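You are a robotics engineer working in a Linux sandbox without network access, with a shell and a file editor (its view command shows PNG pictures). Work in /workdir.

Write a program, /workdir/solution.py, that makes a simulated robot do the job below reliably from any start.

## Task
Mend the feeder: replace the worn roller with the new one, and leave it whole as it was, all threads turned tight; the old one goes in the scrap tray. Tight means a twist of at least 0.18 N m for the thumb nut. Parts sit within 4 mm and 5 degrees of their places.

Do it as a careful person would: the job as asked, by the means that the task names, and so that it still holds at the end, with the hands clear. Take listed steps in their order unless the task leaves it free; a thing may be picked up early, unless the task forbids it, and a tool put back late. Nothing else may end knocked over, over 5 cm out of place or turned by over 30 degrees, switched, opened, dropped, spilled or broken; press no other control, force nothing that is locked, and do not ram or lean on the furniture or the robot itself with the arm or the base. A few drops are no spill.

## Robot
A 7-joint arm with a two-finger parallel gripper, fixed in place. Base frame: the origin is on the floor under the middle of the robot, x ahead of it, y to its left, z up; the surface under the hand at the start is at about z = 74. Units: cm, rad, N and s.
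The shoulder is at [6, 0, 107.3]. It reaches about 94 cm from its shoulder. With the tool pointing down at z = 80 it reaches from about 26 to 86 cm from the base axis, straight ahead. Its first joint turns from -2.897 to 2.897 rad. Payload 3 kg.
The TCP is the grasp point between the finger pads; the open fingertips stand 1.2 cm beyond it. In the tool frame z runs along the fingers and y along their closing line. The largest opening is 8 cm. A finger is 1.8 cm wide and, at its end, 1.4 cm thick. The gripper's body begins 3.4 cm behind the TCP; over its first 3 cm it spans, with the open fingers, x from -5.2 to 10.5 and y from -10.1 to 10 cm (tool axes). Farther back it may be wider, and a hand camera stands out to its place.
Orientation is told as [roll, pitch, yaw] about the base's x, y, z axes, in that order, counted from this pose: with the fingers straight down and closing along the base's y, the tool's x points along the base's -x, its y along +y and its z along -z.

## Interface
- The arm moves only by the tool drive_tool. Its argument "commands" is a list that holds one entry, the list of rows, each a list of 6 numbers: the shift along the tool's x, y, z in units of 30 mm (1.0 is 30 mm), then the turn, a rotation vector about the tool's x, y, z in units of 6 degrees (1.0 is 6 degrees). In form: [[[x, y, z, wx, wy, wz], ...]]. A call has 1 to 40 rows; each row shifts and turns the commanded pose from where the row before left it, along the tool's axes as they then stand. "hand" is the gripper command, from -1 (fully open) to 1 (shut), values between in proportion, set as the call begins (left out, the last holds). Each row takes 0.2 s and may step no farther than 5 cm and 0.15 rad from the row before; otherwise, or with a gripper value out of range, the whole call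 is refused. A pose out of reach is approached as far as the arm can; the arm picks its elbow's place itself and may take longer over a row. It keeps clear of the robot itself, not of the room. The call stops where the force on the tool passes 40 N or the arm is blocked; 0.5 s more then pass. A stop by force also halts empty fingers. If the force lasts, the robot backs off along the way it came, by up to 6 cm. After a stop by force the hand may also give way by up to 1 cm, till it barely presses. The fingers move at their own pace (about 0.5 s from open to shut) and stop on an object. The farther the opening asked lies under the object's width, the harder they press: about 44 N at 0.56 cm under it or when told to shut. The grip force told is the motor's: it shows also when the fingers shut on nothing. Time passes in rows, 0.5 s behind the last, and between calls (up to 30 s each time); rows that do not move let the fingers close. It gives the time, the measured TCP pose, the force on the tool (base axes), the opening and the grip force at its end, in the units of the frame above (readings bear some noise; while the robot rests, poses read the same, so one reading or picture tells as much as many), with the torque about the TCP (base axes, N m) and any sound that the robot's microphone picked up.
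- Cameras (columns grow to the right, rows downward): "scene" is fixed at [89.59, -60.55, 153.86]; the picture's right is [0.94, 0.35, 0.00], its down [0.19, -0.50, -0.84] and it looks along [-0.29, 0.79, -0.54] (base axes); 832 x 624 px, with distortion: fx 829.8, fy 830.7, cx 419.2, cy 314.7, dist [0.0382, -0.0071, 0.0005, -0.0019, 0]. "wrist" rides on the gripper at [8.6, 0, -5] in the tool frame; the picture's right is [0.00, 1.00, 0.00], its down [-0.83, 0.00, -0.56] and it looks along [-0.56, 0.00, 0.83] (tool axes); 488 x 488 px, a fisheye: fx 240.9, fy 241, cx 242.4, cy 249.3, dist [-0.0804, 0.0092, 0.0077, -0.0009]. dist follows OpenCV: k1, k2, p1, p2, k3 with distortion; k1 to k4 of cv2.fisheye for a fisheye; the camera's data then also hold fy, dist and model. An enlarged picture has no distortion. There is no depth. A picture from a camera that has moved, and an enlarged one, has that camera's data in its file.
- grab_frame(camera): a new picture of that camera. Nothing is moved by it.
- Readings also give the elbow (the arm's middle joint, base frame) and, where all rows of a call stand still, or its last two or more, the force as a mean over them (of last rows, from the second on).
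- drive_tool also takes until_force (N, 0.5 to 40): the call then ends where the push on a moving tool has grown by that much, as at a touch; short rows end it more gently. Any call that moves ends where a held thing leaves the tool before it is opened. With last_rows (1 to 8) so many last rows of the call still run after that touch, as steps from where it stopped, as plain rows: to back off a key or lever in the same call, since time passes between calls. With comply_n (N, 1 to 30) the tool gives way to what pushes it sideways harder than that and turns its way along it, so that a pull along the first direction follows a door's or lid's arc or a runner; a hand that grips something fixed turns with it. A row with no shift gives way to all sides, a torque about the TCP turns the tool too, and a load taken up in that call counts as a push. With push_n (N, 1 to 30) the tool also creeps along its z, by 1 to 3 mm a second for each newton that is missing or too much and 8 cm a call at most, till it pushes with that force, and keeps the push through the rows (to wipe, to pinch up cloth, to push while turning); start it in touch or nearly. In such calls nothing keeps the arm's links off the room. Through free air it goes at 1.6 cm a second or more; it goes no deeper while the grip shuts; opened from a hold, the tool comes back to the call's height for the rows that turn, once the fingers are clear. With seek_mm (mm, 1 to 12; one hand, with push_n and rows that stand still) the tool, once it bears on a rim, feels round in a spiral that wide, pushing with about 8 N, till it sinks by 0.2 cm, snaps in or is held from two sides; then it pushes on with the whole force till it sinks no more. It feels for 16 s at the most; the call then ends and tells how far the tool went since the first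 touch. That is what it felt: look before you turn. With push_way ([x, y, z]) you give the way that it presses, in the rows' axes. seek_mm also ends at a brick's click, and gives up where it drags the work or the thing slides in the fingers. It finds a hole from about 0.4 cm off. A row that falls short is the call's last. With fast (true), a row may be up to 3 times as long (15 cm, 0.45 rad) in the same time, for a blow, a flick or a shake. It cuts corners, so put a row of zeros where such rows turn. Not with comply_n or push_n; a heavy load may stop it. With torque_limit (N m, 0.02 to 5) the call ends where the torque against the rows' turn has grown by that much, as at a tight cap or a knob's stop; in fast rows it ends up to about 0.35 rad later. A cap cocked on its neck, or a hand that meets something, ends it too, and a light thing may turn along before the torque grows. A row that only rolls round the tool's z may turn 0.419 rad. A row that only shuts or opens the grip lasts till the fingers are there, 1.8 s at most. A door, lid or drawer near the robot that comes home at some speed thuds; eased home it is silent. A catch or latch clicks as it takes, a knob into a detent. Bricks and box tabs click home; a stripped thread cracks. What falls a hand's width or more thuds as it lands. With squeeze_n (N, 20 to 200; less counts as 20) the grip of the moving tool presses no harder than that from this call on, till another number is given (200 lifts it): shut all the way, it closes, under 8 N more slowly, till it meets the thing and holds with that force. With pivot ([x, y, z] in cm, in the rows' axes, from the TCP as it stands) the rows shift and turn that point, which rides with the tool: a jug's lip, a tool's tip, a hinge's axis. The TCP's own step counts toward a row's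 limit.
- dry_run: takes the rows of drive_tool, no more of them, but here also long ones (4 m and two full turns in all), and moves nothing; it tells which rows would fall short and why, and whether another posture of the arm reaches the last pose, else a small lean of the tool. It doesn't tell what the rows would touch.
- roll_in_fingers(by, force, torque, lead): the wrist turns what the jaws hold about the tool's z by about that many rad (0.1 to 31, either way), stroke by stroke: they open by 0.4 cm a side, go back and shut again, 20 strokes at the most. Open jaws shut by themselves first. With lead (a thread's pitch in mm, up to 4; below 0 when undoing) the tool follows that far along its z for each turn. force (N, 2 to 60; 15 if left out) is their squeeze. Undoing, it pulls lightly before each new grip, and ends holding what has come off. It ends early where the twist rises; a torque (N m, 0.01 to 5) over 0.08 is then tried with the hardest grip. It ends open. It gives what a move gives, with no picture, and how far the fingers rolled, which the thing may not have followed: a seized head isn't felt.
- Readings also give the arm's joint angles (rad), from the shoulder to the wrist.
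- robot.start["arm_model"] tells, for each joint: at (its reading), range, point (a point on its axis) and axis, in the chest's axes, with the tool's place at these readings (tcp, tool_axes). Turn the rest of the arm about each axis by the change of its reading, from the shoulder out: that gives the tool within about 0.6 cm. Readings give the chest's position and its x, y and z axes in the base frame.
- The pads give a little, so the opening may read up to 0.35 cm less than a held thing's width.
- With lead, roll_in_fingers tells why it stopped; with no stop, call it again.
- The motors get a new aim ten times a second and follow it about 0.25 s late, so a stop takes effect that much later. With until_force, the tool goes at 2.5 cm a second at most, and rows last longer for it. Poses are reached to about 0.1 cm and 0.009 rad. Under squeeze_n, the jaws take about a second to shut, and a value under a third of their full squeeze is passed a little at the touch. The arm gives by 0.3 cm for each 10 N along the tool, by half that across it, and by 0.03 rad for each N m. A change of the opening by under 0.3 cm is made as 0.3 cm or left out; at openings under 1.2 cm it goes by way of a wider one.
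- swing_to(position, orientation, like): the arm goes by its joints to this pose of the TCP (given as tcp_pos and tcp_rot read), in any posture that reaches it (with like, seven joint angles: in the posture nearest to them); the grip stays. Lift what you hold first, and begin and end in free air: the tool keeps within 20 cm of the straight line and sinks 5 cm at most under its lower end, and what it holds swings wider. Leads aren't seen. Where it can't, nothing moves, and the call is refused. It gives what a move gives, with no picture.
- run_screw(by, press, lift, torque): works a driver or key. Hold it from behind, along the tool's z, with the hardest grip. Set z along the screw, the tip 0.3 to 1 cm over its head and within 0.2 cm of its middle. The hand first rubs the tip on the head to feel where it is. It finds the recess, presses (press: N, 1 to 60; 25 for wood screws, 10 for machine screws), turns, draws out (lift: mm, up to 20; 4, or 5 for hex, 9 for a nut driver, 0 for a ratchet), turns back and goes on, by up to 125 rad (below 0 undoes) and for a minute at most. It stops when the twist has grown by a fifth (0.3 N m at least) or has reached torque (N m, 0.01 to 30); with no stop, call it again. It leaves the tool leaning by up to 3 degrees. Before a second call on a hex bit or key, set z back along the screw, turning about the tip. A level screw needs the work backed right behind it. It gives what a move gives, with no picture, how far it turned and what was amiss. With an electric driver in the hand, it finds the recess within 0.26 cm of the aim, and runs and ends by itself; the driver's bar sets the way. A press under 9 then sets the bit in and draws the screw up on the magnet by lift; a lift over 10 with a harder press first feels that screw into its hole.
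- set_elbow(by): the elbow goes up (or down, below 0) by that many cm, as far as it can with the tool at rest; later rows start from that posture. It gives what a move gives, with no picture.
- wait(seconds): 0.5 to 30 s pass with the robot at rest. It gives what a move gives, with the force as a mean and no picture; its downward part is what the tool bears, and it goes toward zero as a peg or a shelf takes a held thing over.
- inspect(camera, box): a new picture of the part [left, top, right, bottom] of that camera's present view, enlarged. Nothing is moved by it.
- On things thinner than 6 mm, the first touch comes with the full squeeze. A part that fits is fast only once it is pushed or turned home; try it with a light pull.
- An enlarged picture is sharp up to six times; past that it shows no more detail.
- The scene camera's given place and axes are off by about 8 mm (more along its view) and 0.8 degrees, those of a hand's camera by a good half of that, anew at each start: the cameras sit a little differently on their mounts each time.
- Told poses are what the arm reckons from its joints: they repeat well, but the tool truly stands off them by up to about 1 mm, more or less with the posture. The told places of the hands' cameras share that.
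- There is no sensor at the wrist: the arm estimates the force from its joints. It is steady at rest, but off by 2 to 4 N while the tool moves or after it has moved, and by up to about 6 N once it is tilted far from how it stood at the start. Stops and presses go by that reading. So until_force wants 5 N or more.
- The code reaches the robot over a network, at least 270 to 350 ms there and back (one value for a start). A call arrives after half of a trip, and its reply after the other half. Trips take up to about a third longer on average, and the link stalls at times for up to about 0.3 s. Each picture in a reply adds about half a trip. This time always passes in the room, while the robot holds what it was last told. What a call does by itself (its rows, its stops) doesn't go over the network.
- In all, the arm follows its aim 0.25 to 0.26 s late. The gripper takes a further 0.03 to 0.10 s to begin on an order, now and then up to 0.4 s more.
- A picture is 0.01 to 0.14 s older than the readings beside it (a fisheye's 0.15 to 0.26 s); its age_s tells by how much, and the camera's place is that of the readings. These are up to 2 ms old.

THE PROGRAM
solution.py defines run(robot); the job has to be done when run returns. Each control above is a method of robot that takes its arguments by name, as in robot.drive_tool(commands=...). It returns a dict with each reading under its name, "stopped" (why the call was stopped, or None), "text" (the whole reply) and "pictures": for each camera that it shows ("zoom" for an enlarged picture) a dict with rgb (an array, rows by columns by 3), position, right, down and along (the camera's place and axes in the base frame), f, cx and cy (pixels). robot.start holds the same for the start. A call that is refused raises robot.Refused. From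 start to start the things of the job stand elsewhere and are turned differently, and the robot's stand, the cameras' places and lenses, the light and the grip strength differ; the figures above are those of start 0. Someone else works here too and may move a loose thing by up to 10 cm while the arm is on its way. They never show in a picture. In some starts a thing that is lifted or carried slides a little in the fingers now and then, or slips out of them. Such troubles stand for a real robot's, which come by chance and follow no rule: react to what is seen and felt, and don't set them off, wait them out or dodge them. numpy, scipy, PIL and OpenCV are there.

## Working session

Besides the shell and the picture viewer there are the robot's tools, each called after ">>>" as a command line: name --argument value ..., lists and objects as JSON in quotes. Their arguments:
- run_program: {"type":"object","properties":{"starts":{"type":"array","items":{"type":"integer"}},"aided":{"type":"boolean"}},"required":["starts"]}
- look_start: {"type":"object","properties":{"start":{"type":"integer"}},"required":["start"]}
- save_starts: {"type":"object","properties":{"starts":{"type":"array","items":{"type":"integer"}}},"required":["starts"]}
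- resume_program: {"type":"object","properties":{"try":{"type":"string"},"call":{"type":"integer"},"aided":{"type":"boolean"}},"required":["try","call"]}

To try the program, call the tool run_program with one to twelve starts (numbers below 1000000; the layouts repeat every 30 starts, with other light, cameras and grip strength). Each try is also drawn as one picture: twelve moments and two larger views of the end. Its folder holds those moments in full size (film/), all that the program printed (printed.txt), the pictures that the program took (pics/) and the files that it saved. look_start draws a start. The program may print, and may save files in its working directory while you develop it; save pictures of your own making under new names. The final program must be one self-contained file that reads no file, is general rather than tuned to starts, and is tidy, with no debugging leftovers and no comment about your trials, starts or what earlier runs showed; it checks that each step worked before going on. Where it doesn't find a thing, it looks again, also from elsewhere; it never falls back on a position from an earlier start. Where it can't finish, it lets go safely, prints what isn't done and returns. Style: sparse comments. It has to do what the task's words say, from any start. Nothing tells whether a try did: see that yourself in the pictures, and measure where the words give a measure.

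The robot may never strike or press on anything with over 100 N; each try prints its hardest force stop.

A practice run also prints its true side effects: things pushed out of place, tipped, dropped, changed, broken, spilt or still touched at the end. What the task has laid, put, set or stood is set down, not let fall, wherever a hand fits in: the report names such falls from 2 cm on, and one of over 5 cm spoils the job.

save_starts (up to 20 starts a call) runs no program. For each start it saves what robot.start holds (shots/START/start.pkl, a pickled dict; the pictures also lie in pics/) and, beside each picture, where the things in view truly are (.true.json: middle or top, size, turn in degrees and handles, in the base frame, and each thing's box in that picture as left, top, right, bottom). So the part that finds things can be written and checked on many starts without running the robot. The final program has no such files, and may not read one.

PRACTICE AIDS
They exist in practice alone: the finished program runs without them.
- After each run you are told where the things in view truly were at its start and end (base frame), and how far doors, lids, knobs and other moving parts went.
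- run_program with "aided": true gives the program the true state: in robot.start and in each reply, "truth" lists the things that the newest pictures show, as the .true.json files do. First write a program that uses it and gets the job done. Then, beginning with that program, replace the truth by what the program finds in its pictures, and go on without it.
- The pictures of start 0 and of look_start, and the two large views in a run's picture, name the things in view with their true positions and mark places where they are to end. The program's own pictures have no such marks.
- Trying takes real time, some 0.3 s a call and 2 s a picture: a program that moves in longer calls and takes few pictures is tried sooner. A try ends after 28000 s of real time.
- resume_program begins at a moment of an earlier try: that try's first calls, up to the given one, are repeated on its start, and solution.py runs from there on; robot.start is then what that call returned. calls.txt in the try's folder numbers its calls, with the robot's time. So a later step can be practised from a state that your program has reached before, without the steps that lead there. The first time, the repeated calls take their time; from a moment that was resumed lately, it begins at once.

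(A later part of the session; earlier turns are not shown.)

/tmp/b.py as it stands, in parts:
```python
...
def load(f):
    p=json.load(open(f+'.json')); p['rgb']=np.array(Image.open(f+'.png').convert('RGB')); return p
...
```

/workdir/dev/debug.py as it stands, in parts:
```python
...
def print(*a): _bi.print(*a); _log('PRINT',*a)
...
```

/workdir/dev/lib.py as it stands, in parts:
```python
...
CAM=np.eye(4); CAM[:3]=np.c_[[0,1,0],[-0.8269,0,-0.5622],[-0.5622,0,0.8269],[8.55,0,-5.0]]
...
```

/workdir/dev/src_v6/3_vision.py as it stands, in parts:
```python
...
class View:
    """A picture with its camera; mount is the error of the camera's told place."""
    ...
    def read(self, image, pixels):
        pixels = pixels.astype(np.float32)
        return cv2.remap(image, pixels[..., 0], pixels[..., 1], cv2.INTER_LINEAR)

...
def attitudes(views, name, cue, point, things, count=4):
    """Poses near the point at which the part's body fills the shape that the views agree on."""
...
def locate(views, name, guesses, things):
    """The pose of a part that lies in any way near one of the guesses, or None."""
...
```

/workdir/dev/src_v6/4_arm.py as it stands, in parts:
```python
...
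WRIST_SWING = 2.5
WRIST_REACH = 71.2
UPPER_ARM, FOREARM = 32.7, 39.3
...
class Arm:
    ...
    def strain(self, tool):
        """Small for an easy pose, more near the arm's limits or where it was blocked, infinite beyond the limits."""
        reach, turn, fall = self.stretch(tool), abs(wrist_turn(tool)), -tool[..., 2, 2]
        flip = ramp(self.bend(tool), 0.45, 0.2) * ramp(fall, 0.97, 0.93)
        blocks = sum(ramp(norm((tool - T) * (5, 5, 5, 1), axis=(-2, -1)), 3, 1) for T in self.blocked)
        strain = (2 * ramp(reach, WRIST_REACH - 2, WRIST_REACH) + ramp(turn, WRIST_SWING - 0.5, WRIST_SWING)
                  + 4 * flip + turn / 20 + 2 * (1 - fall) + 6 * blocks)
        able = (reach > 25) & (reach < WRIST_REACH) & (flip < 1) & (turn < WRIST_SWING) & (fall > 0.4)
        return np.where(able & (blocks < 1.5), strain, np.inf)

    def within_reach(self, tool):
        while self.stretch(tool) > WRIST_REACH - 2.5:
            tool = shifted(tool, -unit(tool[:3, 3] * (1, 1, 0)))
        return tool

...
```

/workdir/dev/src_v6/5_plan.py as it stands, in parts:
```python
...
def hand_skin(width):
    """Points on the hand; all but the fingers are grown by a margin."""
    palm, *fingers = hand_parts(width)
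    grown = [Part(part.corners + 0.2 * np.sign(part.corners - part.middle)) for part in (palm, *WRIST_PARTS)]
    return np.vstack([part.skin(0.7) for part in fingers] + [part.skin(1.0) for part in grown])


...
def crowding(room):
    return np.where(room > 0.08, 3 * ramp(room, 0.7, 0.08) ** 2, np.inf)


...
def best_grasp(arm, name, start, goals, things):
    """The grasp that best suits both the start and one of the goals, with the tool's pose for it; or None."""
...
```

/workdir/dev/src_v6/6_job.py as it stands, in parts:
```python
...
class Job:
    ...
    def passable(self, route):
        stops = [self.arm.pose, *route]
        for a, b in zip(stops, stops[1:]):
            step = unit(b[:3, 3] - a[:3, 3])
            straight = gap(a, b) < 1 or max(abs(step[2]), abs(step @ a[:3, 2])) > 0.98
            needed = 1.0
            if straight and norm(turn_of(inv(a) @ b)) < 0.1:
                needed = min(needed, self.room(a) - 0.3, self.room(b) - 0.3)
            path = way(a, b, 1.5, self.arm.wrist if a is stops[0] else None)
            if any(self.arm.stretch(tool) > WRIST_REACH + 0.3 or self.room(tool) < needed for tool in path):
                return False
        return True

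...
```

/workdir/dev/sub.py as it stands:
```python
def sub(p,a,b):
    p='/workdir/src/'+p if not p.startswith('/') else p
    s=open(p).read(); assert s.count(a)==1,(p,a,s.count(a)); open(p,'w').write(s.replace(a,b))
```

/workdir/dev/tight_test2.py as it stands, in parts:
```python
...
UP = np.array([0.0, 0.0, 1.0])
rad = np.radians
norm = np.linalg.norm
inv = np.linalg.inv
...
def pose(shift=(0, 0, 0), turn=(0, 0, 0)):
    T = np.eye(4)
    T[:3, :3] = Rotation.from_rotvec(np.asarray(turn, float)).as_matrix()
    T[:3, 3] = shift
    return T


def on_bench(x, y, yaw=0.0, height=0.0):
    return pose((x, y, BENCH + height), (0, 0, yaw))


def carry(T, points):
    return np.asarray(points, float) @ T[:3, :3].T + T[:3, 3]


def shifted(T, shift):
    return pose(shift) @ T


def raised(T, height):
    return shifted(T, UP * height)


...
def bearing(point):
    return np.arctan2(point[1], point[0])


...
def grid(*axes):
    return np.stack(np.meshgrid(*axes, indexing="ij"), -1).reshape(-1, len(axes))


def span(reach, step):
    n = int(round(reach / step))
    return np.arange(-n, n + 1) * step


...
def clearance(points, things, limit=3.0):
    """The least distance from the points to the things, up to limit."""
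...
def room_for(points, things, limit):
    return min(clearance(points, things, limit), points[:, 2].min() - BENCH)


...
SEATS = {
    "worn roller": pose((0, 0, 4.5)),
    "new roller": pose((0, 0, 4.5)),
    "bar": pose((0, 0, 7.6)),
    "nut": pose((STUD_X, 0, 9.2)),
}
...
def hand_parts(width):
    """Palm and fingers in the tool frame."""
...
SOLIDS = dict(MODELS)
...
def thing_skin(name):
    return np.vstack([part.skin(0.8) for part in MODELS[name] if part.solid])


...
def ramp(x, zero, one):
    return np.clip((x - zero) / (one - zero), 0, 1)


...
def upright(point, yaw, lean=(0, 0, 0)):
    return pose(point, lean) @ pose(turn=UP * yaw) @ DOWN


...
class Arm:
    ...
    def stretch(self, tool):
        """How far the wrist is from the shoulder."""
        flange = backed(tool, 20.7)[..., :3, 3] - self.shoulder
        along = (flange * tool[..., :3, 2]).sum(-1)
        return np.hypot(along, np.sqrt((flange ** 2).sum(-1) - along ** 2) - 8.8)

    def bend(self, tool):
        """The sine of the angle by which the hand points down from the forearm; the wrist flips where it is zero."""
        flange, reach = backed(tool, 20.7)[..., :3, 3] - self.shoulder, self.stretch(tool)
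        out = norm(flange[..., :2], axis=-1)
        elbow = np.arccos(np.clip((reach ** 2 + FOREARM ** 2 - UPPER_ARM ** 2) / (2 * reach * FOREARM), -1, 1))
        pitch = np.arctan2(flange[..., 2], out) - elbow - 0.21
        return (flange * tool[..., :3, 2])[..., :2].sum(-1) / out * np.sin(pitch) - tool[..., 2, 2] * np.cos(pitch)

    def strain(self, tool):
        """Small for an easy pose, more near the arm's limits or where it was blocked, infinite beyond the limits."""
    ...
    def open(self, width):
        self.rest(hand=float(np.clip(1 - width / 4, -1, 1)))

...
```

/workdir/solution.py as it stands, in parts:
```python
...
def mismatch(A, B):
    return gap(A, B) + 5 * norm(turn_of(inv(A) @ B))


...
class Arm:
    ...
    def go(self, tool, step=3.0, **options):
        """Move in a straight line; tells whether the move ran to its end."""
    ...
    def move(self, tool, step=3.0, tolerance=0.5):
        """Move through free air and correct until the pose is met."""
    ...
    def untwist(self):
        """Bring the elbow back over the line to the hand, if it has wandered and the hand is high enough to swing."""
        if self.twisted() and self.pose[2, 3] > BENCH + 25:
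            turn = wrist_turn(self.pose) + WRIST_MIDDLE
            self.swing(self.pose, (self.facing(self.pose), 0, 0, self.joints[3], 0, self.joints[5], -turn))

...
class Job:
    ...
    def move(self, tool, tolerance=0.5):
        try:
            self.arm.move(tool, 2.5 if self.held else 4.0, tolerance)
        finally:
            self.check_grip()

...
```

```bash
cd /workdir && cat > dev/w1.py <<'E'
exec(open('dev/lib.py').read())
import json
from PIL import Image
def pic(run,n):
    d=f'runs/{run}/pics/{n:03d}_wrist'
    j=json.load(open(d+'.json')); j['rgb']=np.array(Image.open(d+'.png').convert('RGB'))
    v=View(j); v.cover=[(hand_parts(8.0),v.told@inv(CAM))]; return v
class FakeArm(Arm):
    def __init__(s): s.shoulder=np.array([6,0,107.3]); s.blocked=[]
if __name__=='__main__':
    vs=[pic('067_start602',n) for n in (370,372,374,376)]
    F=on_bench(57.63,50.56,rad(-45)); tray=on_bench(75.7,38.1,rad(-28))
    things=[(SOLIDS['feeder'],F),(SOLIDS['tray'],tray),(SOLIDS['bar'],F@SEATS['bar']),(SOLIDS['new roller'],F@SEATS['new roller'])]
    p=np.array([63.9,38.7,75.8])
    T=locate(vs,'nut',attitudes(vs,'nut','brass',p,things),things)
    print(T); T[:3,3]=p
    print(clearance(carry(T,thing_skin('nut')),things), (inv(F)@T).round(2))
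    pickle.dump((T,F,tray),open('dev/w602.pkl','wb'))
E
python3 dev/w1.py; sed -n '/^def attitudes/,/^def board_guess/p' src/3_vision.py
```

```text
[[-0.70685052 -0.09940381 -0.70034364 64.09572324]
 [-0.06508792 -0.97673653  0.2043265  38.60839098]
 [-0.70436205  0.19001221  0.68393674 75.41082829]
 [ 0.          0.          0.          1.        ]]
0.3592151878378189 [[-0.45  0.62 -0.64 12.82]
 [-0.55 -0.76 -0.35 -3.95]
 [-0.7   0.19  0.68  1.8 ]
 [ 0.    0.    0.    1.  ]]
def attitudes(views, name, cue, point, things, count=4):
    """Poses near the point at which the part's body fills the shape that the views agree on."""
    body, step = MODELS[name][0], LOOKS[name].radius / 4
    probes = cube(12, 1.5 * step)
    depth = body.distance(probes + body.middle)
    inner, outer = depth < 0, abs(depth - 0.9) < 0.6 * step
    weights = inner / inner.sum() - 0.5 * outer / outer.sum()
    probes, weights = probes[inner | outer], weights[inner | outer]
    shifts = cube(6 * step, step if name == "nut" else 2 * step)
    reach = norm(probes, axis=1).max() + 7 * step
    points = point + cube(reach, step)
    field = agreement(views, cue, points, things)
    strides = len(span(reach, step)) ** np.array([2, 1, 0])
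    centres = len(points) // 2 + np.rint(shifts / step).astype(int) @ strides
    axis = 2 if name == "nut" else 0
    found = []
    for rise in rad(np.arange(0, 91, 10)):
        for yaw in np.linspace(0, 2 * np.pi, int(36 * np.cos(rise)) + 1, endpoint=False):
            turn = pose(turn=UP * yaw) @ pose(turn=(0, np.pi / 2 - rise if axis else -rise, 0))
            T = shifted(turn, point) @ pose(-body.middle)
            lowest = carry(T, thing_skin(name))[:, 2].min() + shifts[:, 2] - BENCH
            scores = field[centres[:, None] + np.rint(carry(turn, probes) / step).astype(int) @ strides] @ weights
            scores -= ramp(lowest, -step, -3) + 0.05 * ramp(lowest, step, 3) + 0.1 * rise * (name != "nut")
            found.append((scores.max(), shifted(T, shifts[scores.argmax()])))
    kept = []
    for _, T in sorted(found, key=first, reverse=True):
        if len(kept) < count and all(abs(T[:3, axis] @ other[:3, axis]) < 0.95 for other in kept):
            kept.append(T)
    return [twin for T in kept for twin in twins(name, T)]


def twins(name, T):
    """The poses in which the part's body fills about the same space."""
    turns = {"bar": [(roll, 0, 0) for roll in rad(np.arange(0, 360, 30))], "nut": [(0, 0, 0), (np.pi, 0, 0)]}
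    middle = MODELS[name][0].middle
    return [T @ pose(middle, turn) @ pose(-middle) for turn in turns.get(name, [(0, 0, 0), np.pi * UP])]


def locate(views, name, guesses, things):
    """The pose of a part that lies in any way near one of the guesses, or None."""

    def judge(guess):
        T, share = fit(views, MODELS[name], guess, FREE, (12, 8, 5, 3, 2, 2), things)
        afloat = abs(room_for(carry(T, thing_skin(name)), things, 1.0))
        return evidence(views, name, T, share, things) - 0.12 * max(afloat - 0.15, 0), T

    best = max(map(judge, guesses), key=first)
    for _ in range(4):
        score, T = best
        nudged = [T @ pose((x, 0, 0)) for x in span(length(name) / 5, 1.2) if x]
        nudged += [moved for s in (-0.6, 0.6) for moved in (T @ pose((0, s, 0)), T @ pose((0, 0, s)), spun(T, 0.4 * s))]
        best = max(best, *map(judge, twins(name, T) + nudged), key=first)
        if best[0] < score + 0.02:
            break
    return best[1] if best[0] > LOOKS[name].least + 0.05 else None


def board_guess(views, feeder):
```

```bash
cd /workdir && cat >> src/5_plan.py <<'E'
def best_stroke(arm, name, start, things):
    """Where to set the shut fingertips on or behind a part, and the stroke that draws it into the open; or None."""
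    skin, hand, part = carry(start, thing_skin(name)), hand_skin(0.0), [(SOLIDS[name], start)]
    tips, middle = hand[hand[:, 2] > -1], skin.mean(0)

    def openness(stroke):
        far = max(norm(middle + stroke - arm.shoulder) - 85, 0)
        return sum(clearance(skin + t * stroke, things, 2.0) for t in (0.2, 0.5, 1)) - 2 * far

    stroke = max((5 * np.array([np.cos(a), np.sin(a), 0]) for a in rad(np.arange(0, 360, 15))), key=openness)
    spots = middle + grid(span(8.5, 0.5), span(8.5, 0.5), [skin[:, 2].max() + 2 - middle[2]])
    spots = [spot for spot in spots if norm((skin - spot)[:, :2], axis=1).min() < 1.8]
    least, best = np.inf, None
    for spot, (yaw, lean) in product(spots, rad([(0, 0), (45, 0), (90, 0), (135, 0), (0, 25), (0, 47)])):
        tool = pose(spot, UP * bearing(middle - arm.shoulder)) @ upright((0, 0, 0), yaw, (0, -lean, 0))
        for _ in range(8 * int(arm.strain(tool) < np.inf)):
            points = carry(tool, tips)
            tool = raised(tool, -min(clearance(points, part), room_for(points, things, 3.0) - 0.3))
        miss = clearance(carry(tool, tips) + stroke / 10, part)
        cost = arm.strain(tool) + 30 * miss
        if miss < 0.03 and cost < least:
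            shifts = (4 * UP, 0, stroke / 4, stroke / 2, stroke)
            cost += crowding(min(room_for(carry(tool, hand) + shift, things, 0.8) for shift in shifts))
            if cost < least:
                least, best = cost, (tool, stroke)
    return best


E
cat > dev/w2.py <<'E'
exec(open('dev/w1.py').read().split("if __name__")[0])
arm=FakeArm()
T,F,tray=pickle.load(open('dev/w602.pkl','rb'))
def rep(tag,name,T,things):
    t=time.time()
    g=best_grasp(arm,name,T,[(0,shifted(T,(0,0,0))@np.eye(4))] if 0 else [(0,pose((55,0,76))@pose(turn=(0,0,a))@pose(turn=(b,0,0))) for a in rad([0,90,180,270]) for b in rad([0,40,90])],things)
    b=best_stroke(arm,name,T,things)
    print(tag,'grasp',g is not None,round(time.time()-t,1),'s',end=' ')
    if b is None: print('no stroke'); return
    tool,st=b
    tips=hand_skin(0.0); tips=tips[tips[:,2]>-1]
    print('rel',(tool[:3,3]-T[:3,3]).round(2),'z',tool[:3,2].round(2),'y',tool[:3,1].round(2),'stroke',st.round(1),'miss',round(clearance(carry(tool,tips)+st/10,[(SOLIDS[name],T)]),2),'stretch',arm.stretch(tool).round(2),'room',round(room_for(carry(tool,hand_skin(0.0)),things,2),2))
things=[(SOLIDS['feeder'],F),(SOLIDS['tray'],tray),(SOLIDS['bar'],F@SEATS['bar']),(SOLIDS['new roller'],F@SEATS['new roller'])]
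rep('602','nut',T,things)
rep('602 flipped','nut',T@pose(turn=(np.pi,0,0)),things)
F=on_bench(71.5,-5,rad(-90)); B=on_bench(90.4,-6.0,rad(-88))
things=[(SOLIDS['feeder'],F),(SOLIDS['board'],B)]
rep('610','new roller',pose((94,26.2,76),UP*rad(72))@pose((-0.5,0,0)),things)
rep('520','new roller',pose((93.5,23.2,76),UP*rad(-89))@pose((-0.5,0,0)),things)
for yaw in (0,45,90,135,180):
  for r in (92,93.5,95):
    rep(f'r{r} y{yaw}','new roller',pose((r,28,76),UP*rad(yaw+18)),things)
E
python3 dev/w2.py
```

```text
602 grasp True 3.1 s rel [-0.5  -0.48  2.76] z [-0.  0. -1.] y [-0.83 -0.56  0.  ] stroke [-4.3 -2.5  0. ] miss 0.0 stretch 60.69 room 0.47
602 flipped grasp False 3.5 s rel [-0.42 -0.01  2.4 ] z [-0.  0. -1.] y [-0.83 -0.56  0.  ] stroke [-4.3 -2.5  0. ] miss -0.03 stretch 61.07 room 0.28
610 grasp False 1.1 s no stroke
520 grasp False 1.1 s no stroke
r92 y0 grasp False 1.2 s rel [-4.45 -2.19  1.74] z [ 0.4   0.13 -0.91] y [-0.31  0.95  0.  ] stroke [-4.8 -1.3  0. ] miss -0.01 stretch 70.33 room 2
r93.5 y0 grasp False 1.1 s rel [-1.95 -2.19  3.4 ] z [ 0.7   0.22 -0.68] y [-0.3   0.95  0.  ] stroke [-4.8 -1.3  0. ] miss -0.0 stretch 71.15 room 0.57
r95 y0 grasp False 1.1 s no stroke
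r92 y45 grasp False 1.1 s rel [-0.48 -2.04  3.4 ] z [ 0.69  0.23 -0.68] y [-0.32  0.95  0.  ] stroke [-4.8 -1.3  0. ] miss -0.01 stretch 71.17 room 0.67
r93.5 y45 grasp False 1.0 s no stroke
r95 y45 grasp False 1.1 s no stroke
r92 y90 grasp False 1.1 s no stroke
r93.5 y90 grasp False 1.1 s no stroke
r95 y90 grasp False 1.0 s no stroke
r92 y135 grasp False 1.2 s rel [-4.46  1.02  2.56] z [ 0.4   0.13 -0.91] y [-0.32  0.95  0.  ] stroke [-4.8 -1.3  0. ] miss -0.14 stretch 71.16 room 2
r93.5 y135 grasp False 1.1 s no stroke
r95 y135 grasp False 1.1 s rel [-4.96  2.02  2.87] z [ 0.7   0.23 -0.68] y [-0.31  0.95  0.  ] stroke [-4.8 -1.3  0. ] miss -0.06 stretch 71.19 room 0.92
r92 y180 grasp False 1.3 s rel [-5.55 -0.31  2.45] z [ 0.4   0.13 -0.91] y [-0.31  0.95  0.  ] stroke [-4.8 -1.3  0. ] miss -0.37 stretch 69.74 room 2
r93.5 y180 grasp False 1.2 s rel [-5.55 -0.31  2.45] z [ 0.4   0.13 -0.91] y [-0.31  0.95  0.  ] stroke [-4.8 -1.3  0. ] miss -0.37 stretch 71.13 room 2
r95 y180 grasp False 1.1 s no stroke
```

```bash
cd /workdir && cat src/*.py > solution.py && cat >> solution.py <<'E'


def run(robot):
    a=Arm(robot)
    b=rad(16)
    def at(r,z,lean): return pose((6,0,0),UP*b)@upright((r,0,z),0,(0,-rad(lean),0))
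    a.move(at(60,110,0)); a.untwist(); a.move(at(80,95,47)); a.move(at(85,82,47))
    for r in np.arange(88,92.1,0.4):
        T=at(r,82,47); ok=a.go(T); ok=a.go(T)
        print(round(r,1),ok,round(a.stretch(T),2),round(a.stretch(a.pose),2),round(mismatch(a.pose,T),2),round(norm(a.pose[:3,3]-a.shoulder),2),a.joints)
    a.move(at(70,100,20))
E
```

```text
(no output)
```

>>> run_program --starts '[610]'

```text
start 610: the program ran to its end; ended at 36 s after 26 calls; force stops 0; side effects: none; picture: runs/072_start610/film.png
truly, at the start (base frame, cm): new roller middle [88.0, 24.8, 76.0], turned -85.0 degrees; pressure bar middle [71.5, -5.0, 82.5], turned -90.0 degrees; thumb nut middle [71.5, -13.8, 83.2], turned -90.0 degrees; worn roller middle [71.5, -5.5, 78.5], turned -90.0 degrees; scrap tray top [76.0, -31.7, 74.4], turned -78.0 degrees
truly, at the end (base frame, cm): new roller middle [88.0, 24.8, 76.0], turned -85.0 degrees; pressure bar middle [71.5, -5.0, 82.5], turned -90.0 degrees; thumb nut middle [71.5, -13.8, 83.2], turned -90.0 degrees; worn roller middle [71.5, -5.5, 78.5], turned -90.0 degrees; scrap tray top [76.0, -31.7, 74.4], turned -78.0 degrees; roller cradle middle [62.9, 11.4, 75.8], turned -100.0 degrees; leaflet middle [97.7, -6.1, 87.3], turned -89.0 degrees
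88.0 True 69.16 69.18 0.1 91.61 [0.333, 1.272, -0.059, 1.019, 0.223, 0.026, -0.155]
88.4 True 69.54 69.59 0.09 92.01 [0.33, 1.292, -0.059, 0.977, 0.223, 0.054, -0.15]
88.8 True 69.93 69.92 0.05 92.33 [0.332, 1.311, -0.066, 0.937, 0.216, 0.077, -0.148]
89.2 True 70.32 70.32 0.13 92.75 [0.328, 1.34, -0.065, 0.89, 0.215, 0.089, -0.143]
89.6 True 70.7 70.7 0.07 93.11 [0.333, 1.365, -0.082, 0.838, 0.211, 0.126, -0.129]
90.0 True 71.09 71.15 0.1 93.56 [0.33, 1.408, -0.086, 0.757, 0.208, 0.159, -0.115]
90.4 True 71.48 71.5 0.05 93.91 [0.328, 1.443, -0.096, 0.691, 0.204, 0.188, -0.099]
90.8 True 71.87 71.91 0.09 94.31 [0.319, 1.546, -0.113, 0.497, 0.18, 0.283, -0.066]
91.2 True 72.26 71.93 0.34 94.33 [0.312, 1.562, -0.103, 0.468, 0.166, 0.297, -0.061]
91.6 True 72.64 71.93 0.74 94.33 [0.312, 1.562, -0.103, 0.468, 0.166, 0.297, -0.061]
92.0 False 73.03 71.93 1.13 94.33 [0.312, 1.562, -0.103, 0.468, 0.166, 0.297, -0.061]
```

```bash
cd /workdir && python3 - <<'E'
exec(open('dev/sub.py').read())
sub('4_arm.py','WRIST_REACH = 71.2','WRIST_REACH = 71.85')
sub('4_arm.py','''        strain = (2 * ramp(reach, WRIST_REACH - 2, WRIST_REACH) + ramp(turn, WRIST_SWING - 0.5, WRIST_SWING)
                  + 4 * flip + turn / 20 + 2 * (1 - fall) + 6 * blocks)
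''','''        limits = np.interp(WRIST_REACH - reach, (0, 0.65, 2.65), (10, 2, 0)) + ramp(WRIST_SWING - turn, 0.5, 0)
        strain = limits + 4 * flip + turn / 20 + 2 * (1 - fall) + 6 * blocks
''')
sub('4_arm.py','WRIST_REACH - 2.5:','WRIST_REACH - 3.15:')
sub('6_job.py','self.arm.stretch(tool) > WRIST_REACH + 0.3 or','self.arm.stretch(tool) > WRIST_REACH + 0.1 or')
E
grep -n WRIST_REACH src/*; python3 dev/w2.py
```

```text
src/4_arm.py:6:WRIST_REACH = 71.85
src/4_arm.py:86:        limits = np.interp(WRIST_REACH - reach, (0, 0.65, 2.65), (10, 2, 0)) + ramp(WRIST_SWING - turn, 0.5, 0)
src/4_arm.py:88:        able = (reach > 25) & (reach < WRIST_REACH) & (flip < 1) & (turn < WRIST_SWING) & (fall > 0.4)
src/4_arm.py:92:        while self.stretch(tool) > WRIST_REACH - 3.15:
src/6_job.py:225:            if any(self.arm.stretch(tool) > WRIST_REACH + 0.1 or self.room(tool) < needed for tool in path):
602 grasp True 2.9 s rel [-0.5  -0.48  2.76] z [-0.  0. -1.] y [-0.83 -0.56  0.  ] stroke [-4.3 -2.5  0. ] miss 0.0 stretch 60.69 room 0.47
602 flipped grasp False 3.3 s rel [-0.42 -0.01  2.4 ] z [-0.  0. -1.] y [-0.83 -0.56  0.  ] stroke [-4.3 -2.5  0. ] miss -0.03 stretch 61.07 room 0.28
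610 grasp False 1.2 s no stroke
520 grasp False 1.2 s no stroke
r92 y0 grasp True 1.2 s rel [-4.45 -2.19  1.74] z [ 0.4   0.13 -0.91] y [-0.31  0.95  0.  ] stroke [-4.8 -1.3  0. ] miss -0.01 stretch 70.33 room 2
r93.5 y0 grasp False 1.1 s rel [-1.95 -2.19  3.4 ] z [ 0.7   0.22 -0.68] y [-0.3   0.95  0.  ] stroke [-4.8 -1.3  0. ] miss -0.0 stretch 71.15 room 0.57
r95 y0 grasp False 1.1 s no stroke
r92 y45 grasp False 1.2 s rel [-0.48 -2.04  3.4 ] z [ 0.69  0.23 -0.68] y [-0.32  0.95  0.  ] stroke [-4.8 -1.3  0. ] miss -0.01 stretch 71.17 room 0.67
r93.5 y45 grasp False 1.1 s rel [-1.48 -2.04  3.39] z [ 0.69  0.23 -0.68] y [-0.31  0.95  0.  ] stroke [-4.8 -1.3  0. ] miss -0.01 stretch 71.63 room 0.49
r95 y45 grasp False 1.0 s no stroke
r92 y90 grasp False 1.1 s no stroke
r93.5 y90 grasp False 1.1 s no stroke
r95 y90 grasp False 1.0 s no stroke
r92 y135 grasp False 1.3 s rel [-4.46  1.02  2.56] z [ 0.4   0.13 -0.91] y [-0.32  0.95  0.  ] stroke [-4.8 -1.3  0. ] miss -0.14 stretch 71.16 room 2
r93.5 y135 grasp False 1.2 s rel [-2.46  0.52  3.39] z [ 0.69  0.23 -0.68] y [-0.31  0.95  0.  ] stroke [-4.8 -1.3  0. ] miss 0.01 stretch 71.48 room 1.44
r95 y135 grasp False 1.1 s rel [-4.96  2.52  2.66] z [ 0.7   0.23 -0.68] y [-0.31  0.95  0.  ] stroke [-4.8 -1.3  0. ] miss -0.2 stretch 71.41 room 0.72
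r92 y180 grasp True 1.3 s rel [-5.55 -0.31  2.45] z [ 0.4   0.13 -0.91] y [-0.31  0.95  0.  ] stroke [-4.8 -1.3  0. ] miss -0.37 stretch 69.74 room 2
r93.5 y180 grasp False 1.2 s rel [-5.55 -0.31  2.45] z [ 0.4   0.13 -0.91] y [-0.31  0.95  0.  ] stroke [-4.8 -1.3  0. ] miss -0.37 stretch 71.13 room 2
r95 y180 grasp False 1.2 s no stroke
```

```bash
cd /workdir && cat > dev/w3.py <<'E'
exec(open('dev/w1.py').read().split("if __name__")[0])
arm=FakeArm()
F=on_bench(71.5,-5,rad(-90)); B=on_bench(90.7,-6.0,rad(-88))
things=[(SOLIDS['feeder'],F),(SOLIDS['board'],B)]
name='new roller'
for tag,start in (('610',pose((94,26.2,76),UP*rad(72))@pose((-0.5,0,0))),('520',pose((93.5,23.2,76),UP*rad(-89))@pose((-0.5,0,0)))):
    skin, hand, part = carry(start, thing_skin(name)), hand_skin(0.0), [(SOLIDS[name], start)]
    tips, middle = hand[hand[:, 2] > -1], skin.mean(0)
    stroke=np.array([-4.8,-1.3,0])
    spots = middle + grid(span(8.5, 0.5), span(8.5, 0.5), [skin[:, 2].max() + 2 - middle[2]])
    spots = [spot for spot in spots if norm((skin - spot)[:, :2], axis=1).min() < 1.8]
    out=[]
    for spot,lean in product(spots,(35,47,55)):
        tool = pose(spot, UP * bearing(middle - arm.shoulder)) @ upright((0, 0, 0), 0, (0, -rad(lean), 0))
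        if arm.stretch(tool)>73: continue
        for _ in range(8):
            points = carry(tool, tips)
            tool = raised(tool, -min(clearance(points, part), room_for(points, things, 3.0) - 0.3))
        miss = clearance(carry(tool, tips) + stroke / 10, part)
        if miss<0.03: out.append((round(arm.stretch(tool),2),lean,round(miss,2),round(arm.bend(tool),2),(tool[:3,3]).round(1),round(room_for(carry(tool,hand),things,2),2)))
    print(tag)
    for o in sorted(out,key=first)[:8]: print('  ',o)
E
python3 dev/w3.py
```

```text
610
   (np.float64(71.0), 55, np.float64(-0.02), np.float64(0.01), array([92.2, 20.3, 77.8]), np.float64(-1.42))
   (np.float64(71.11), 47, np.float64(-0.06), np.float64(0.19), array([92.7, 19.3, 77.8]), np.float64(-0.59))
   (np.float64(71.19), 47, np.float64(-0.0), np.float64(0.2), array([92.7, 19.8, 77.9]), np.float64(-0.58))
   (np.float64(71.29), 47, np.float64(0.02), np.float64(0.21), array([92.7, 20.3, 77.9]), np.float64(-0.58))
   (np.float64(71.33), 55, np.float64(0.0), np.float64(0.03), array([92.7, 18.8, 77.3]), np.float64(-1.95))
   (np.float64(71.33), 55, np.float64(-0.26), np.float64(0.04), array([92.7, 19.3, 77.6]), np.float64(-1.65))
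   (np.float64(71.37), 55, np.float64(-0.08), np.float64(0.04), array([92.7, 19.8, 77.8]), np.float64(-1.49))
   (np.float64(71.41), 55, np.float64(0.02), np.float64(0.07), array([92.7, 22.3, 79.4]), np.float64(0.1))
520
   (np.float64(71.27), 47, np.float64(-0.0), np.float64(0.22), array([93.5, 18.1, 78.9]), np.float64(-0.37))
   (np.float64(71.3), 55, np.float64(-0.0), np.float64(0.05), array([93.5, 17.6, 78.9]), np.float64(-0.39))
   (np.float64(71.38), 47, np.float64(-0.03), np.float64(0.23), array([93.5, 18.6, 78.9]), np.float64(-0.39))
   (np.float64(71.41), 55, np.float64(-0.06), np.float64(0.06), array([93.5, 18.1, 78.8]), np.float64(-0.43))
   (np.float64(71.52), 55, np.float64(-0.09), np.float64(0.07), array([93.5, 18.6, 78.8]), np.float64(-0.46))
   (np.float64(71.64), 55, np.float64(0.02), np.float64(0.09), array([93.5, 20.1, 79.4]), np.float64(0.11))
   (np.float64(71.67), 47, np.float64(-0.1), np.float64(0.26), array([94. , 17.6, 78.8]), np.float64(-0.84))
   (np.float64(71.75), 55, np.float64(0.03), np.float64(0.11), array([93. , 22.6, 79.4]), np.float64(0.11))
```

```bash
cd /workdir && sed -i 's/upright((0, 0, 0), 0, (0, -rad(lean), 0))/upright((0, 0, 0), np.pi, (0, -rad(lean), 0))/; s/(35,47,55)/(35,41,47)/' dev/w3.py && python3 dev/w3.py | sed 's/np.float64//g'
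```

```text
610
   ((71.11), 47, (-0.06), (0.19), array([92.7, 19.3, 77.8]), (-0.59))
   ((71.19), 47, (-0.0), (0.2), array([92.7, 19.8, 77.9]), (-0.58))
   ((71.29), 47, (0.02), (0.21), array([92.7, 20.3, 77.9]), (-0.58))
   ((71.55), 41, (-0.0), (0.36), array([92.7, 20.3, 77.9]), (-0.9))
   ((71.65), 47, (0.02), (0.27), array([93.2, 21.8, 79.4]), (-0.4))
   ((71.67), 47, (0.0), (0.27), array([92.7, 23.8, 79.4]), (-0.02))
   ((71.74), 47, (-0.23), (0.25), array([93.2, 19.3, 77.3]), (-1.28))
   ((71.77), 47, (-0.0), (0.28), array([93.2, 22.3, 79.4]), (-0.41))
520
   ((71.27), 47, (-0.0), (0.22), array([93.5, 18.1, 78.9]), (-0.37))
   ((71.38), 47, (-0.03), (0.23), array([93.5, 18.6, 78.9]), (-0.39))
   ((71.66), 41, (0.0), (0.38), array([93.5, 18.6, 78.9]), (-0.71))
   ((71.67), 47, (-0.1), (0.26), array([94. , 17.6, 78.8]), (-0.84))
   ((71.76), 47, (0.01), (0.28), array([93.5, 21.1, 79.4]), (-0.24))
   ((71.79), 47, (-0.17), (0.28), array([94. , 18.1, 78.7]), (-0.9))
   ((71.81), 47, (-0.01), (0.29), array([94. , 19.1, 79.4]), (-0.64))
   ((71.87), 47, (0.0), (0.3), array([93.5, 21.6, 79.4]), (-0.26))
```

```bash
cd /workdir && python3 - <<'E'
s=open('src/5_plan.py').read()
i=s.index("def best_stroke")
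s=s[:i]+'''def best_stroke(arm, name, start, things):
    """Where to set the shut fingertips on or behind a part, and the stroke that draws it into the open; or None."""
    skin, hand, part = carry(start, thing_skin(name)), hand_skin(0.0), [(SOLIDS[name], start)]
    tips, middle = hand[hand[:, 2] > -1], skin.mean(0)

    def openness(stroke):
        far = max(norm(middle + stroke - arm.shoulder) - 85, 0)
        return sum(clearance(skin + t * stroke, things, 2.0) for t in (0.2, 0.5, 1)) - 2 * far

    def rate(tool):
        for _ in range(8):
            points = carry(tool, tips)
            tool = raised(tool, -min(clearance(points, part), room_for(points, things, 3.0) - 0.3))
        miss = max(clearance(carry(tool, tips) + stroke / 10 + slip, part) for slip in np.outer((-1, 1), aside))
        if miss > 0.03:
            return np.inf, tool
        shifts = (4 * UP, 0, stroke / 4, stroke / 2, stroke)
        room = min(room_for(carry(tool, hand) + shift, things, 0.8) for shift in shifts)
        return arm.strain(tool) + crowding(room) + 30 * miss, tool

    stroke = max((5 * np.array([np.cos(a), np.sin(a), 0]) for a in rad(np.arange(0, 360, 15))), key=openness)
    aside = np.cross(UP, stroke) / 12
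    spots = middle + grid(span(8.5, 0.5), span(8.5, 0.5), [skin[:, 2].max() + 1.5 - middle[2]])
    spots = [spot for spot in spots if norm((skin - spot)[:, :2], axis=1).min() < 1.8]
    for lean, yaw in rad(grid((0, 30, 47), (90, 0, 45, 135, 160, -25, 180))):
        turned = pose(turn=UP * bearing(middle - arm.shoulder)) @ upright((0, 0, 0), yaw, (0, -lean, 0))
        tools = [shifted(turned, spot) for spot in spots]
        cost, tool = min((rate(T) for T in tools if arm.strain(T) < np.inf), key=first, default=(np.inf, None))
        if cost < np.inf:
            return tool, stroke
    return None


'''
open('src/5_plan.py','w').write(s)
E
python3 dev/w2.py; python3 - <<'E'
import json,glob,numpy as np
for n in (10,16,21,28):
    for c in ('scene','wrist'):
        t=json.load(open(f'shots/{n}/pics/000_{c}.true.json'))
        t=t if isinstance(t,list) else t.get('things',t)
        print(n,c,[(x['name'],x.get('centre'),x.get('yaw')) for x in t if x['name'] in('new roller','pressure bar','leaflet')])
E
```

```text
602 grasp True 1.1 s rel [-0.5  -0.48  2.76] z [-0.  0. -1.] y [-0.83 -0.56  0.  ] stroke [-4.3 -2.5  0. ] miss 0.0 stretch 60.69 room 0.47
602 flipped grasp False 4.7 s no stroke
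610 grasp False 2.1 s rel [-1.14 -3.97  3.09] z [ 0.7   0.21 -0.68] y [ 0.05 -0.97 -0.25] stroke [-4.8 -1.3  0. ] miss 0.09 stretch 71.28 room 0.55
520 grasp False 0.7 s rel [-2.51 -5.09  0.68] z [ 0.48  0.13 -0.87] y [-0.84 -0.22 -0.5 ] stroke [-5.  0.  0.] miss 0.24 stretch 71.12 room 0.47
r92 y0 grasp True 0.8 s rel [-1.95 -1.19  3.65] z [ 0.48  0.15 -0.87] y [-0.82 -0.27 -0.5 ] stroke [-4.8 -1.3  0. ] miss -0.0 stretch 71.66 room 2
r93.5 y0 grasp False 0.7 s rel [-5.45 -2.19  1.44] z [ 0.48  0.15 -0.87] y [-0.82 -0.26 -0.5 ] stroke [-4.8 -1.3  0. ] miss 0.01 stretch 69.97 room 1.24
r95 y0 grasp False 0.7 s rel [-5.45 -2.19  1.44] z [ 0.48  0.15 -0.87] y [-0.83 -0.26 -0.5 ] stroke [-4.8 -1.3  0. ] miss 0.01 stretch 71.37 room 1.24
r92 y45 grasp False 1.6 s rel [-1.48 -6.04  1.38] z [ 0.47  0.16 -0.87] y [ 0.02 -0.99 -0.17] stroke [-4.8 -1.3  0. ] miss -0.24 stretch 71.28 room 1.44
r93.5 y45 grasp False 1.5 s rel [-0.98 -3.04  3.77] z [ 0.69  0.23 -0.68] y [-0.65 -0.21 -0.73] stroke [-4.8 -1.3  0. ] miss 0.02 stretch 71.71 room 0.55
r95 y45 grasp False 1.6 s no stroke
r92 y90 grasp False 2.6 s no stroke
r93.5 y90 grasp False 1.7 s no stroke
r95 y90 grasp False 1.2 s no stroke
r92 y135 grasp False 0.9 s rel [-3.96  3.02  2.76] z [ 0.47  0.16 -0.87] y [-0.82 -0.28 -0.5 ] stroke [-4.8 -1.3  0. ] miss -0.21 stretch 71.34 room 2
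r93.5 y135 grasp False 0.8 s rel [-4.46  1.52  2.59] z [ 0.47  0.16 -0.87] y [-0.82 -0.27 -0.5 ] stroke [-4.8 -1.3  0. ] miss -0.27 stretch 71.79 room 2
r95 y135 grasp False 1.5 s rel [-4.96  2.52  2.66] z [ 0.7   0.23 -0.68] y [-0.31  0.95  0.  ] stroke [-4.8 -1.3  0. ] miss -0.2 stretch 71.41 room 0.72
r92 y180 grasp True 1.0 s rel [-5.05 -0.81  2.74] z [ 0.48  0.15 -0.87] y [-0.82 -0.27 -0.5 ] stroke [-4.8 -1.3  0. ] miss -0.36 stretch 69.08 room 2
r93.5 y180 grasp False 0.9 s rel [-5.05 -0.81  2.74] z [ 0.48  0.15 -0.87] y [-0.82 -0.26 -0.5 ] stroke [-4.8 -1.3  0. ] miss -0.37 stretch 70.47 room 2
r95 y180 grasp False 0.8 s rel [-6.05 -2.81  2.47] z [ 0.48  0.15 -0.87] y [-0.83 -0.26 -0.5 ] stroke [-4.8 -1.3  0. ] miss 0.0 stretch 70.4 room 2
10 scene [('new roller', [88.0, 24.8, 76.0], -85.0), ('pressure bar', [71.5, -5.0, 82.5], -90.0)]
10 wrist [('new roller', [88.0, 24.8, 76.0], -85.0), ('pressure bar', [71.5, -5.0, 82.5], -90.0)]
16 scene [('new roller', [81.8, 29.5, 76.0], -107.0), ('pressure bar', [71.5, 0.0, 82.5], -90.0)]
16 wrist [('new roller', [81.8, 29.5, 76.0], -107.0), ('pressure bar', [71.5, 0.0, 82.5], -90.0)]
21 scene [('new roller', [56.2, 60.2, 76.0], 49.0), ('pressure bar', [61.2, 47.0, 82.5], -45.0)]
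21 wrist [('new roller', [56.2, 60.2, 76.0], 49.0), ('pressure bar', [61.2, 47.0, 82.5], -45.0)]
28 scene [('new roller', [88.3, 29.5, 76.0], -57.0), ('pressure bar', [76.5, 0.0, 82.5], -90.0)]
28 wrist [('new roller', [88.3, 29.5, 76.0], -57.0), ('pressure bar', [76.5, 0.0, 82.5], -90.0)]
```

```bash
cd /workdir && ls && ls dev src && wc -l src/* && cat build.sh && diff -r src dev/src_v6
```

```text
__pycache__
build.sh
dev
pics
runs
shots
solution.py
src
start0
dev:
base.py
brief.sh
cam0.py
cases.py
chk.py
col.py
debug.py
dims.py
e1.py
e10.py
e11.py
e12.py
e2.py
e3.py
e4.py
e5.py
e6.py
e7.py
e8.py
e9.py
final_v5.py
final_v6.py
fk.py
last_experiment.py
lay.py
lib.py
m.png
m1.png
m15.pkl
m2.png
m3.png
mont.py
recheck.py
recheck2.py
show.py
src_v1
src_v3
src_v4
src_v5
src_v6
st.py
sub.py
sum.sh
t1.py
t10.py
t2.py
t3.py
t4.py
t5.py
t6.py
t7.py
t8.py
t9.py
tight_test.py
tight_test2.py
tw.py
w1.py
w2.py
w3.py
w602.pkl

src:
1_geometry.py
2_models.py
3_vision.py
4_arm.py
5_plan.py
6_job.py
  184 src/1_geometry.py
  127 src/2_models.py
  437 src/3_vision.py
  175 src/4_arm.py
  158 src/5_plan.py
  580 src/6_job.py
 1661 total
#!/bin/sh
cd /workdir
if [ "$1" = final ]; then cat src/*.py > solution.py; else D="$1"; [ -z "$D" ] && D="{}"; cat src/*.py dev/debug.py | sed "s/__DROPS__/$D/" > solution.py; fi
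python3 -m pyflakes solution.py 2>/dev/null || python3 -m py_compile solution.py
diff -r src/4_arm.py dev/src_v6/4_arm.py
6c6
< WRIST_REACH = 71.85
---
> WRIST_REACH = 71.2
86,87c86,87
<         limits = np.interp(WRIST_REACH - reach, (0, 0.65, 2.65), (10, 2, 0)) + ramp(WRIST_SWING - turn, 0.5, 0)
<         strain = limits + 4 * flip + turn / 20 + 2 * (1 - fall) + 6 * blocks
---
>         strain = (2 * ramp(reach, WRIST_REACH - 2, WRIST_REACH) + ramp(turn, WRIST_SWING - 0.5, WRIST_SWING)
>                   + 4 * flip + turn / 20 + 2 * (1 - fall) + 6 * blocks)
92c92
<         while self.stretch(tool) > WRIST_REACH - 3.15:
---
>         while self.stretch(tool) > WRIST_REACH - 2.5:
diff -r src/5_plan.py dev/src_v6/5_plan.py
126,158d125
< def best_stroke(arm, name, start, things):
<     """Where to set the shut fingertips on or behind a part, and the stroke that draws it into the open; or None."""
<     skin, hand, part = carry(start, thing_skin(name)), hand_skin(0.0), [(SOLIDS[name], start)]
<     tips, middle = hand[hand[:, 2] > -1], skin.mean(0)
< 
<     def openness(stroke):
<         far = max(norm(middle + stroke - arm.shoulder) - 85, 0)
<         return sum(clearance(skin + t * stroke, things, 2.0) for t in (0.2, 0.5, 1)) - 2 * far
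< 
<     def rate(tool):
<         for _ in range(8):
<             points = carry(tool, tips)
<             tool = raised(tool, -min(clearance(points, part), room_for(points, things, 3.0) - 0.3))
<         miss = max(clearance(carry(tool, tips) + stroke / 10 + slip, part) for slip in np.outer((-1, 1), aside))
<         if miss > 0.03:
<             return np.inf, tool
<         shifts = (4 * UP, 0, stroke / 4, stroke / 2, stroke)
<         room = min(room_for(carry(tool, hand) + shift, things, 0.8) for shift in shifts)
<         return arm.strain(tool) + crowding(room) + 30 * miss, tool
< 
<     stroke = max((5 * np.array([np.cos(a), np.sin(a), 0]) for a in rad(np.arange(0, 360, 15))), key=openness)
<     aside = np.cross(UP, stroke) / 12
<     spots = middle + grid(span(8.5, 0.5), span(8.5, 0.5), [skin[:, 2].max() + 1.5 - middle[2]])
<     spots = [spot for spot in spots if norm((skin - spot)[:, :2], axis=1).min() < 1.8]
<     for lean, yaw in rad(grid((0, 30, 47), (90, 0, 45, 135, 160, -25, 180))):
<         turned = pose(turn=UP * bearing(middle - arm.shoulder)) @ upright((0, 0, 0), yaw, (0, -lean, 0))
<         tools = [shifted(turned, spot) for spot in spots]
<         cost, tool = min((rate(T) for T in tools if arm.strain(T) < np.inf), key=first, default=(np.inf, None))
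<         if cost < np.inf:
<             return tool, stroke
<     return None
< 
< 
diff -r src/6_job.py dev/src_v6/6_job.py
225c225
<             if any(self.arm.stretch(tool) > WRIST_REACH + 0.1 or self.room(tool) < needed for tool in path):
---
>             if any(self.arm.stretch(tool) > WRIST_REACH + 0.3 or self.room(tool) < needed for tool in path):
```

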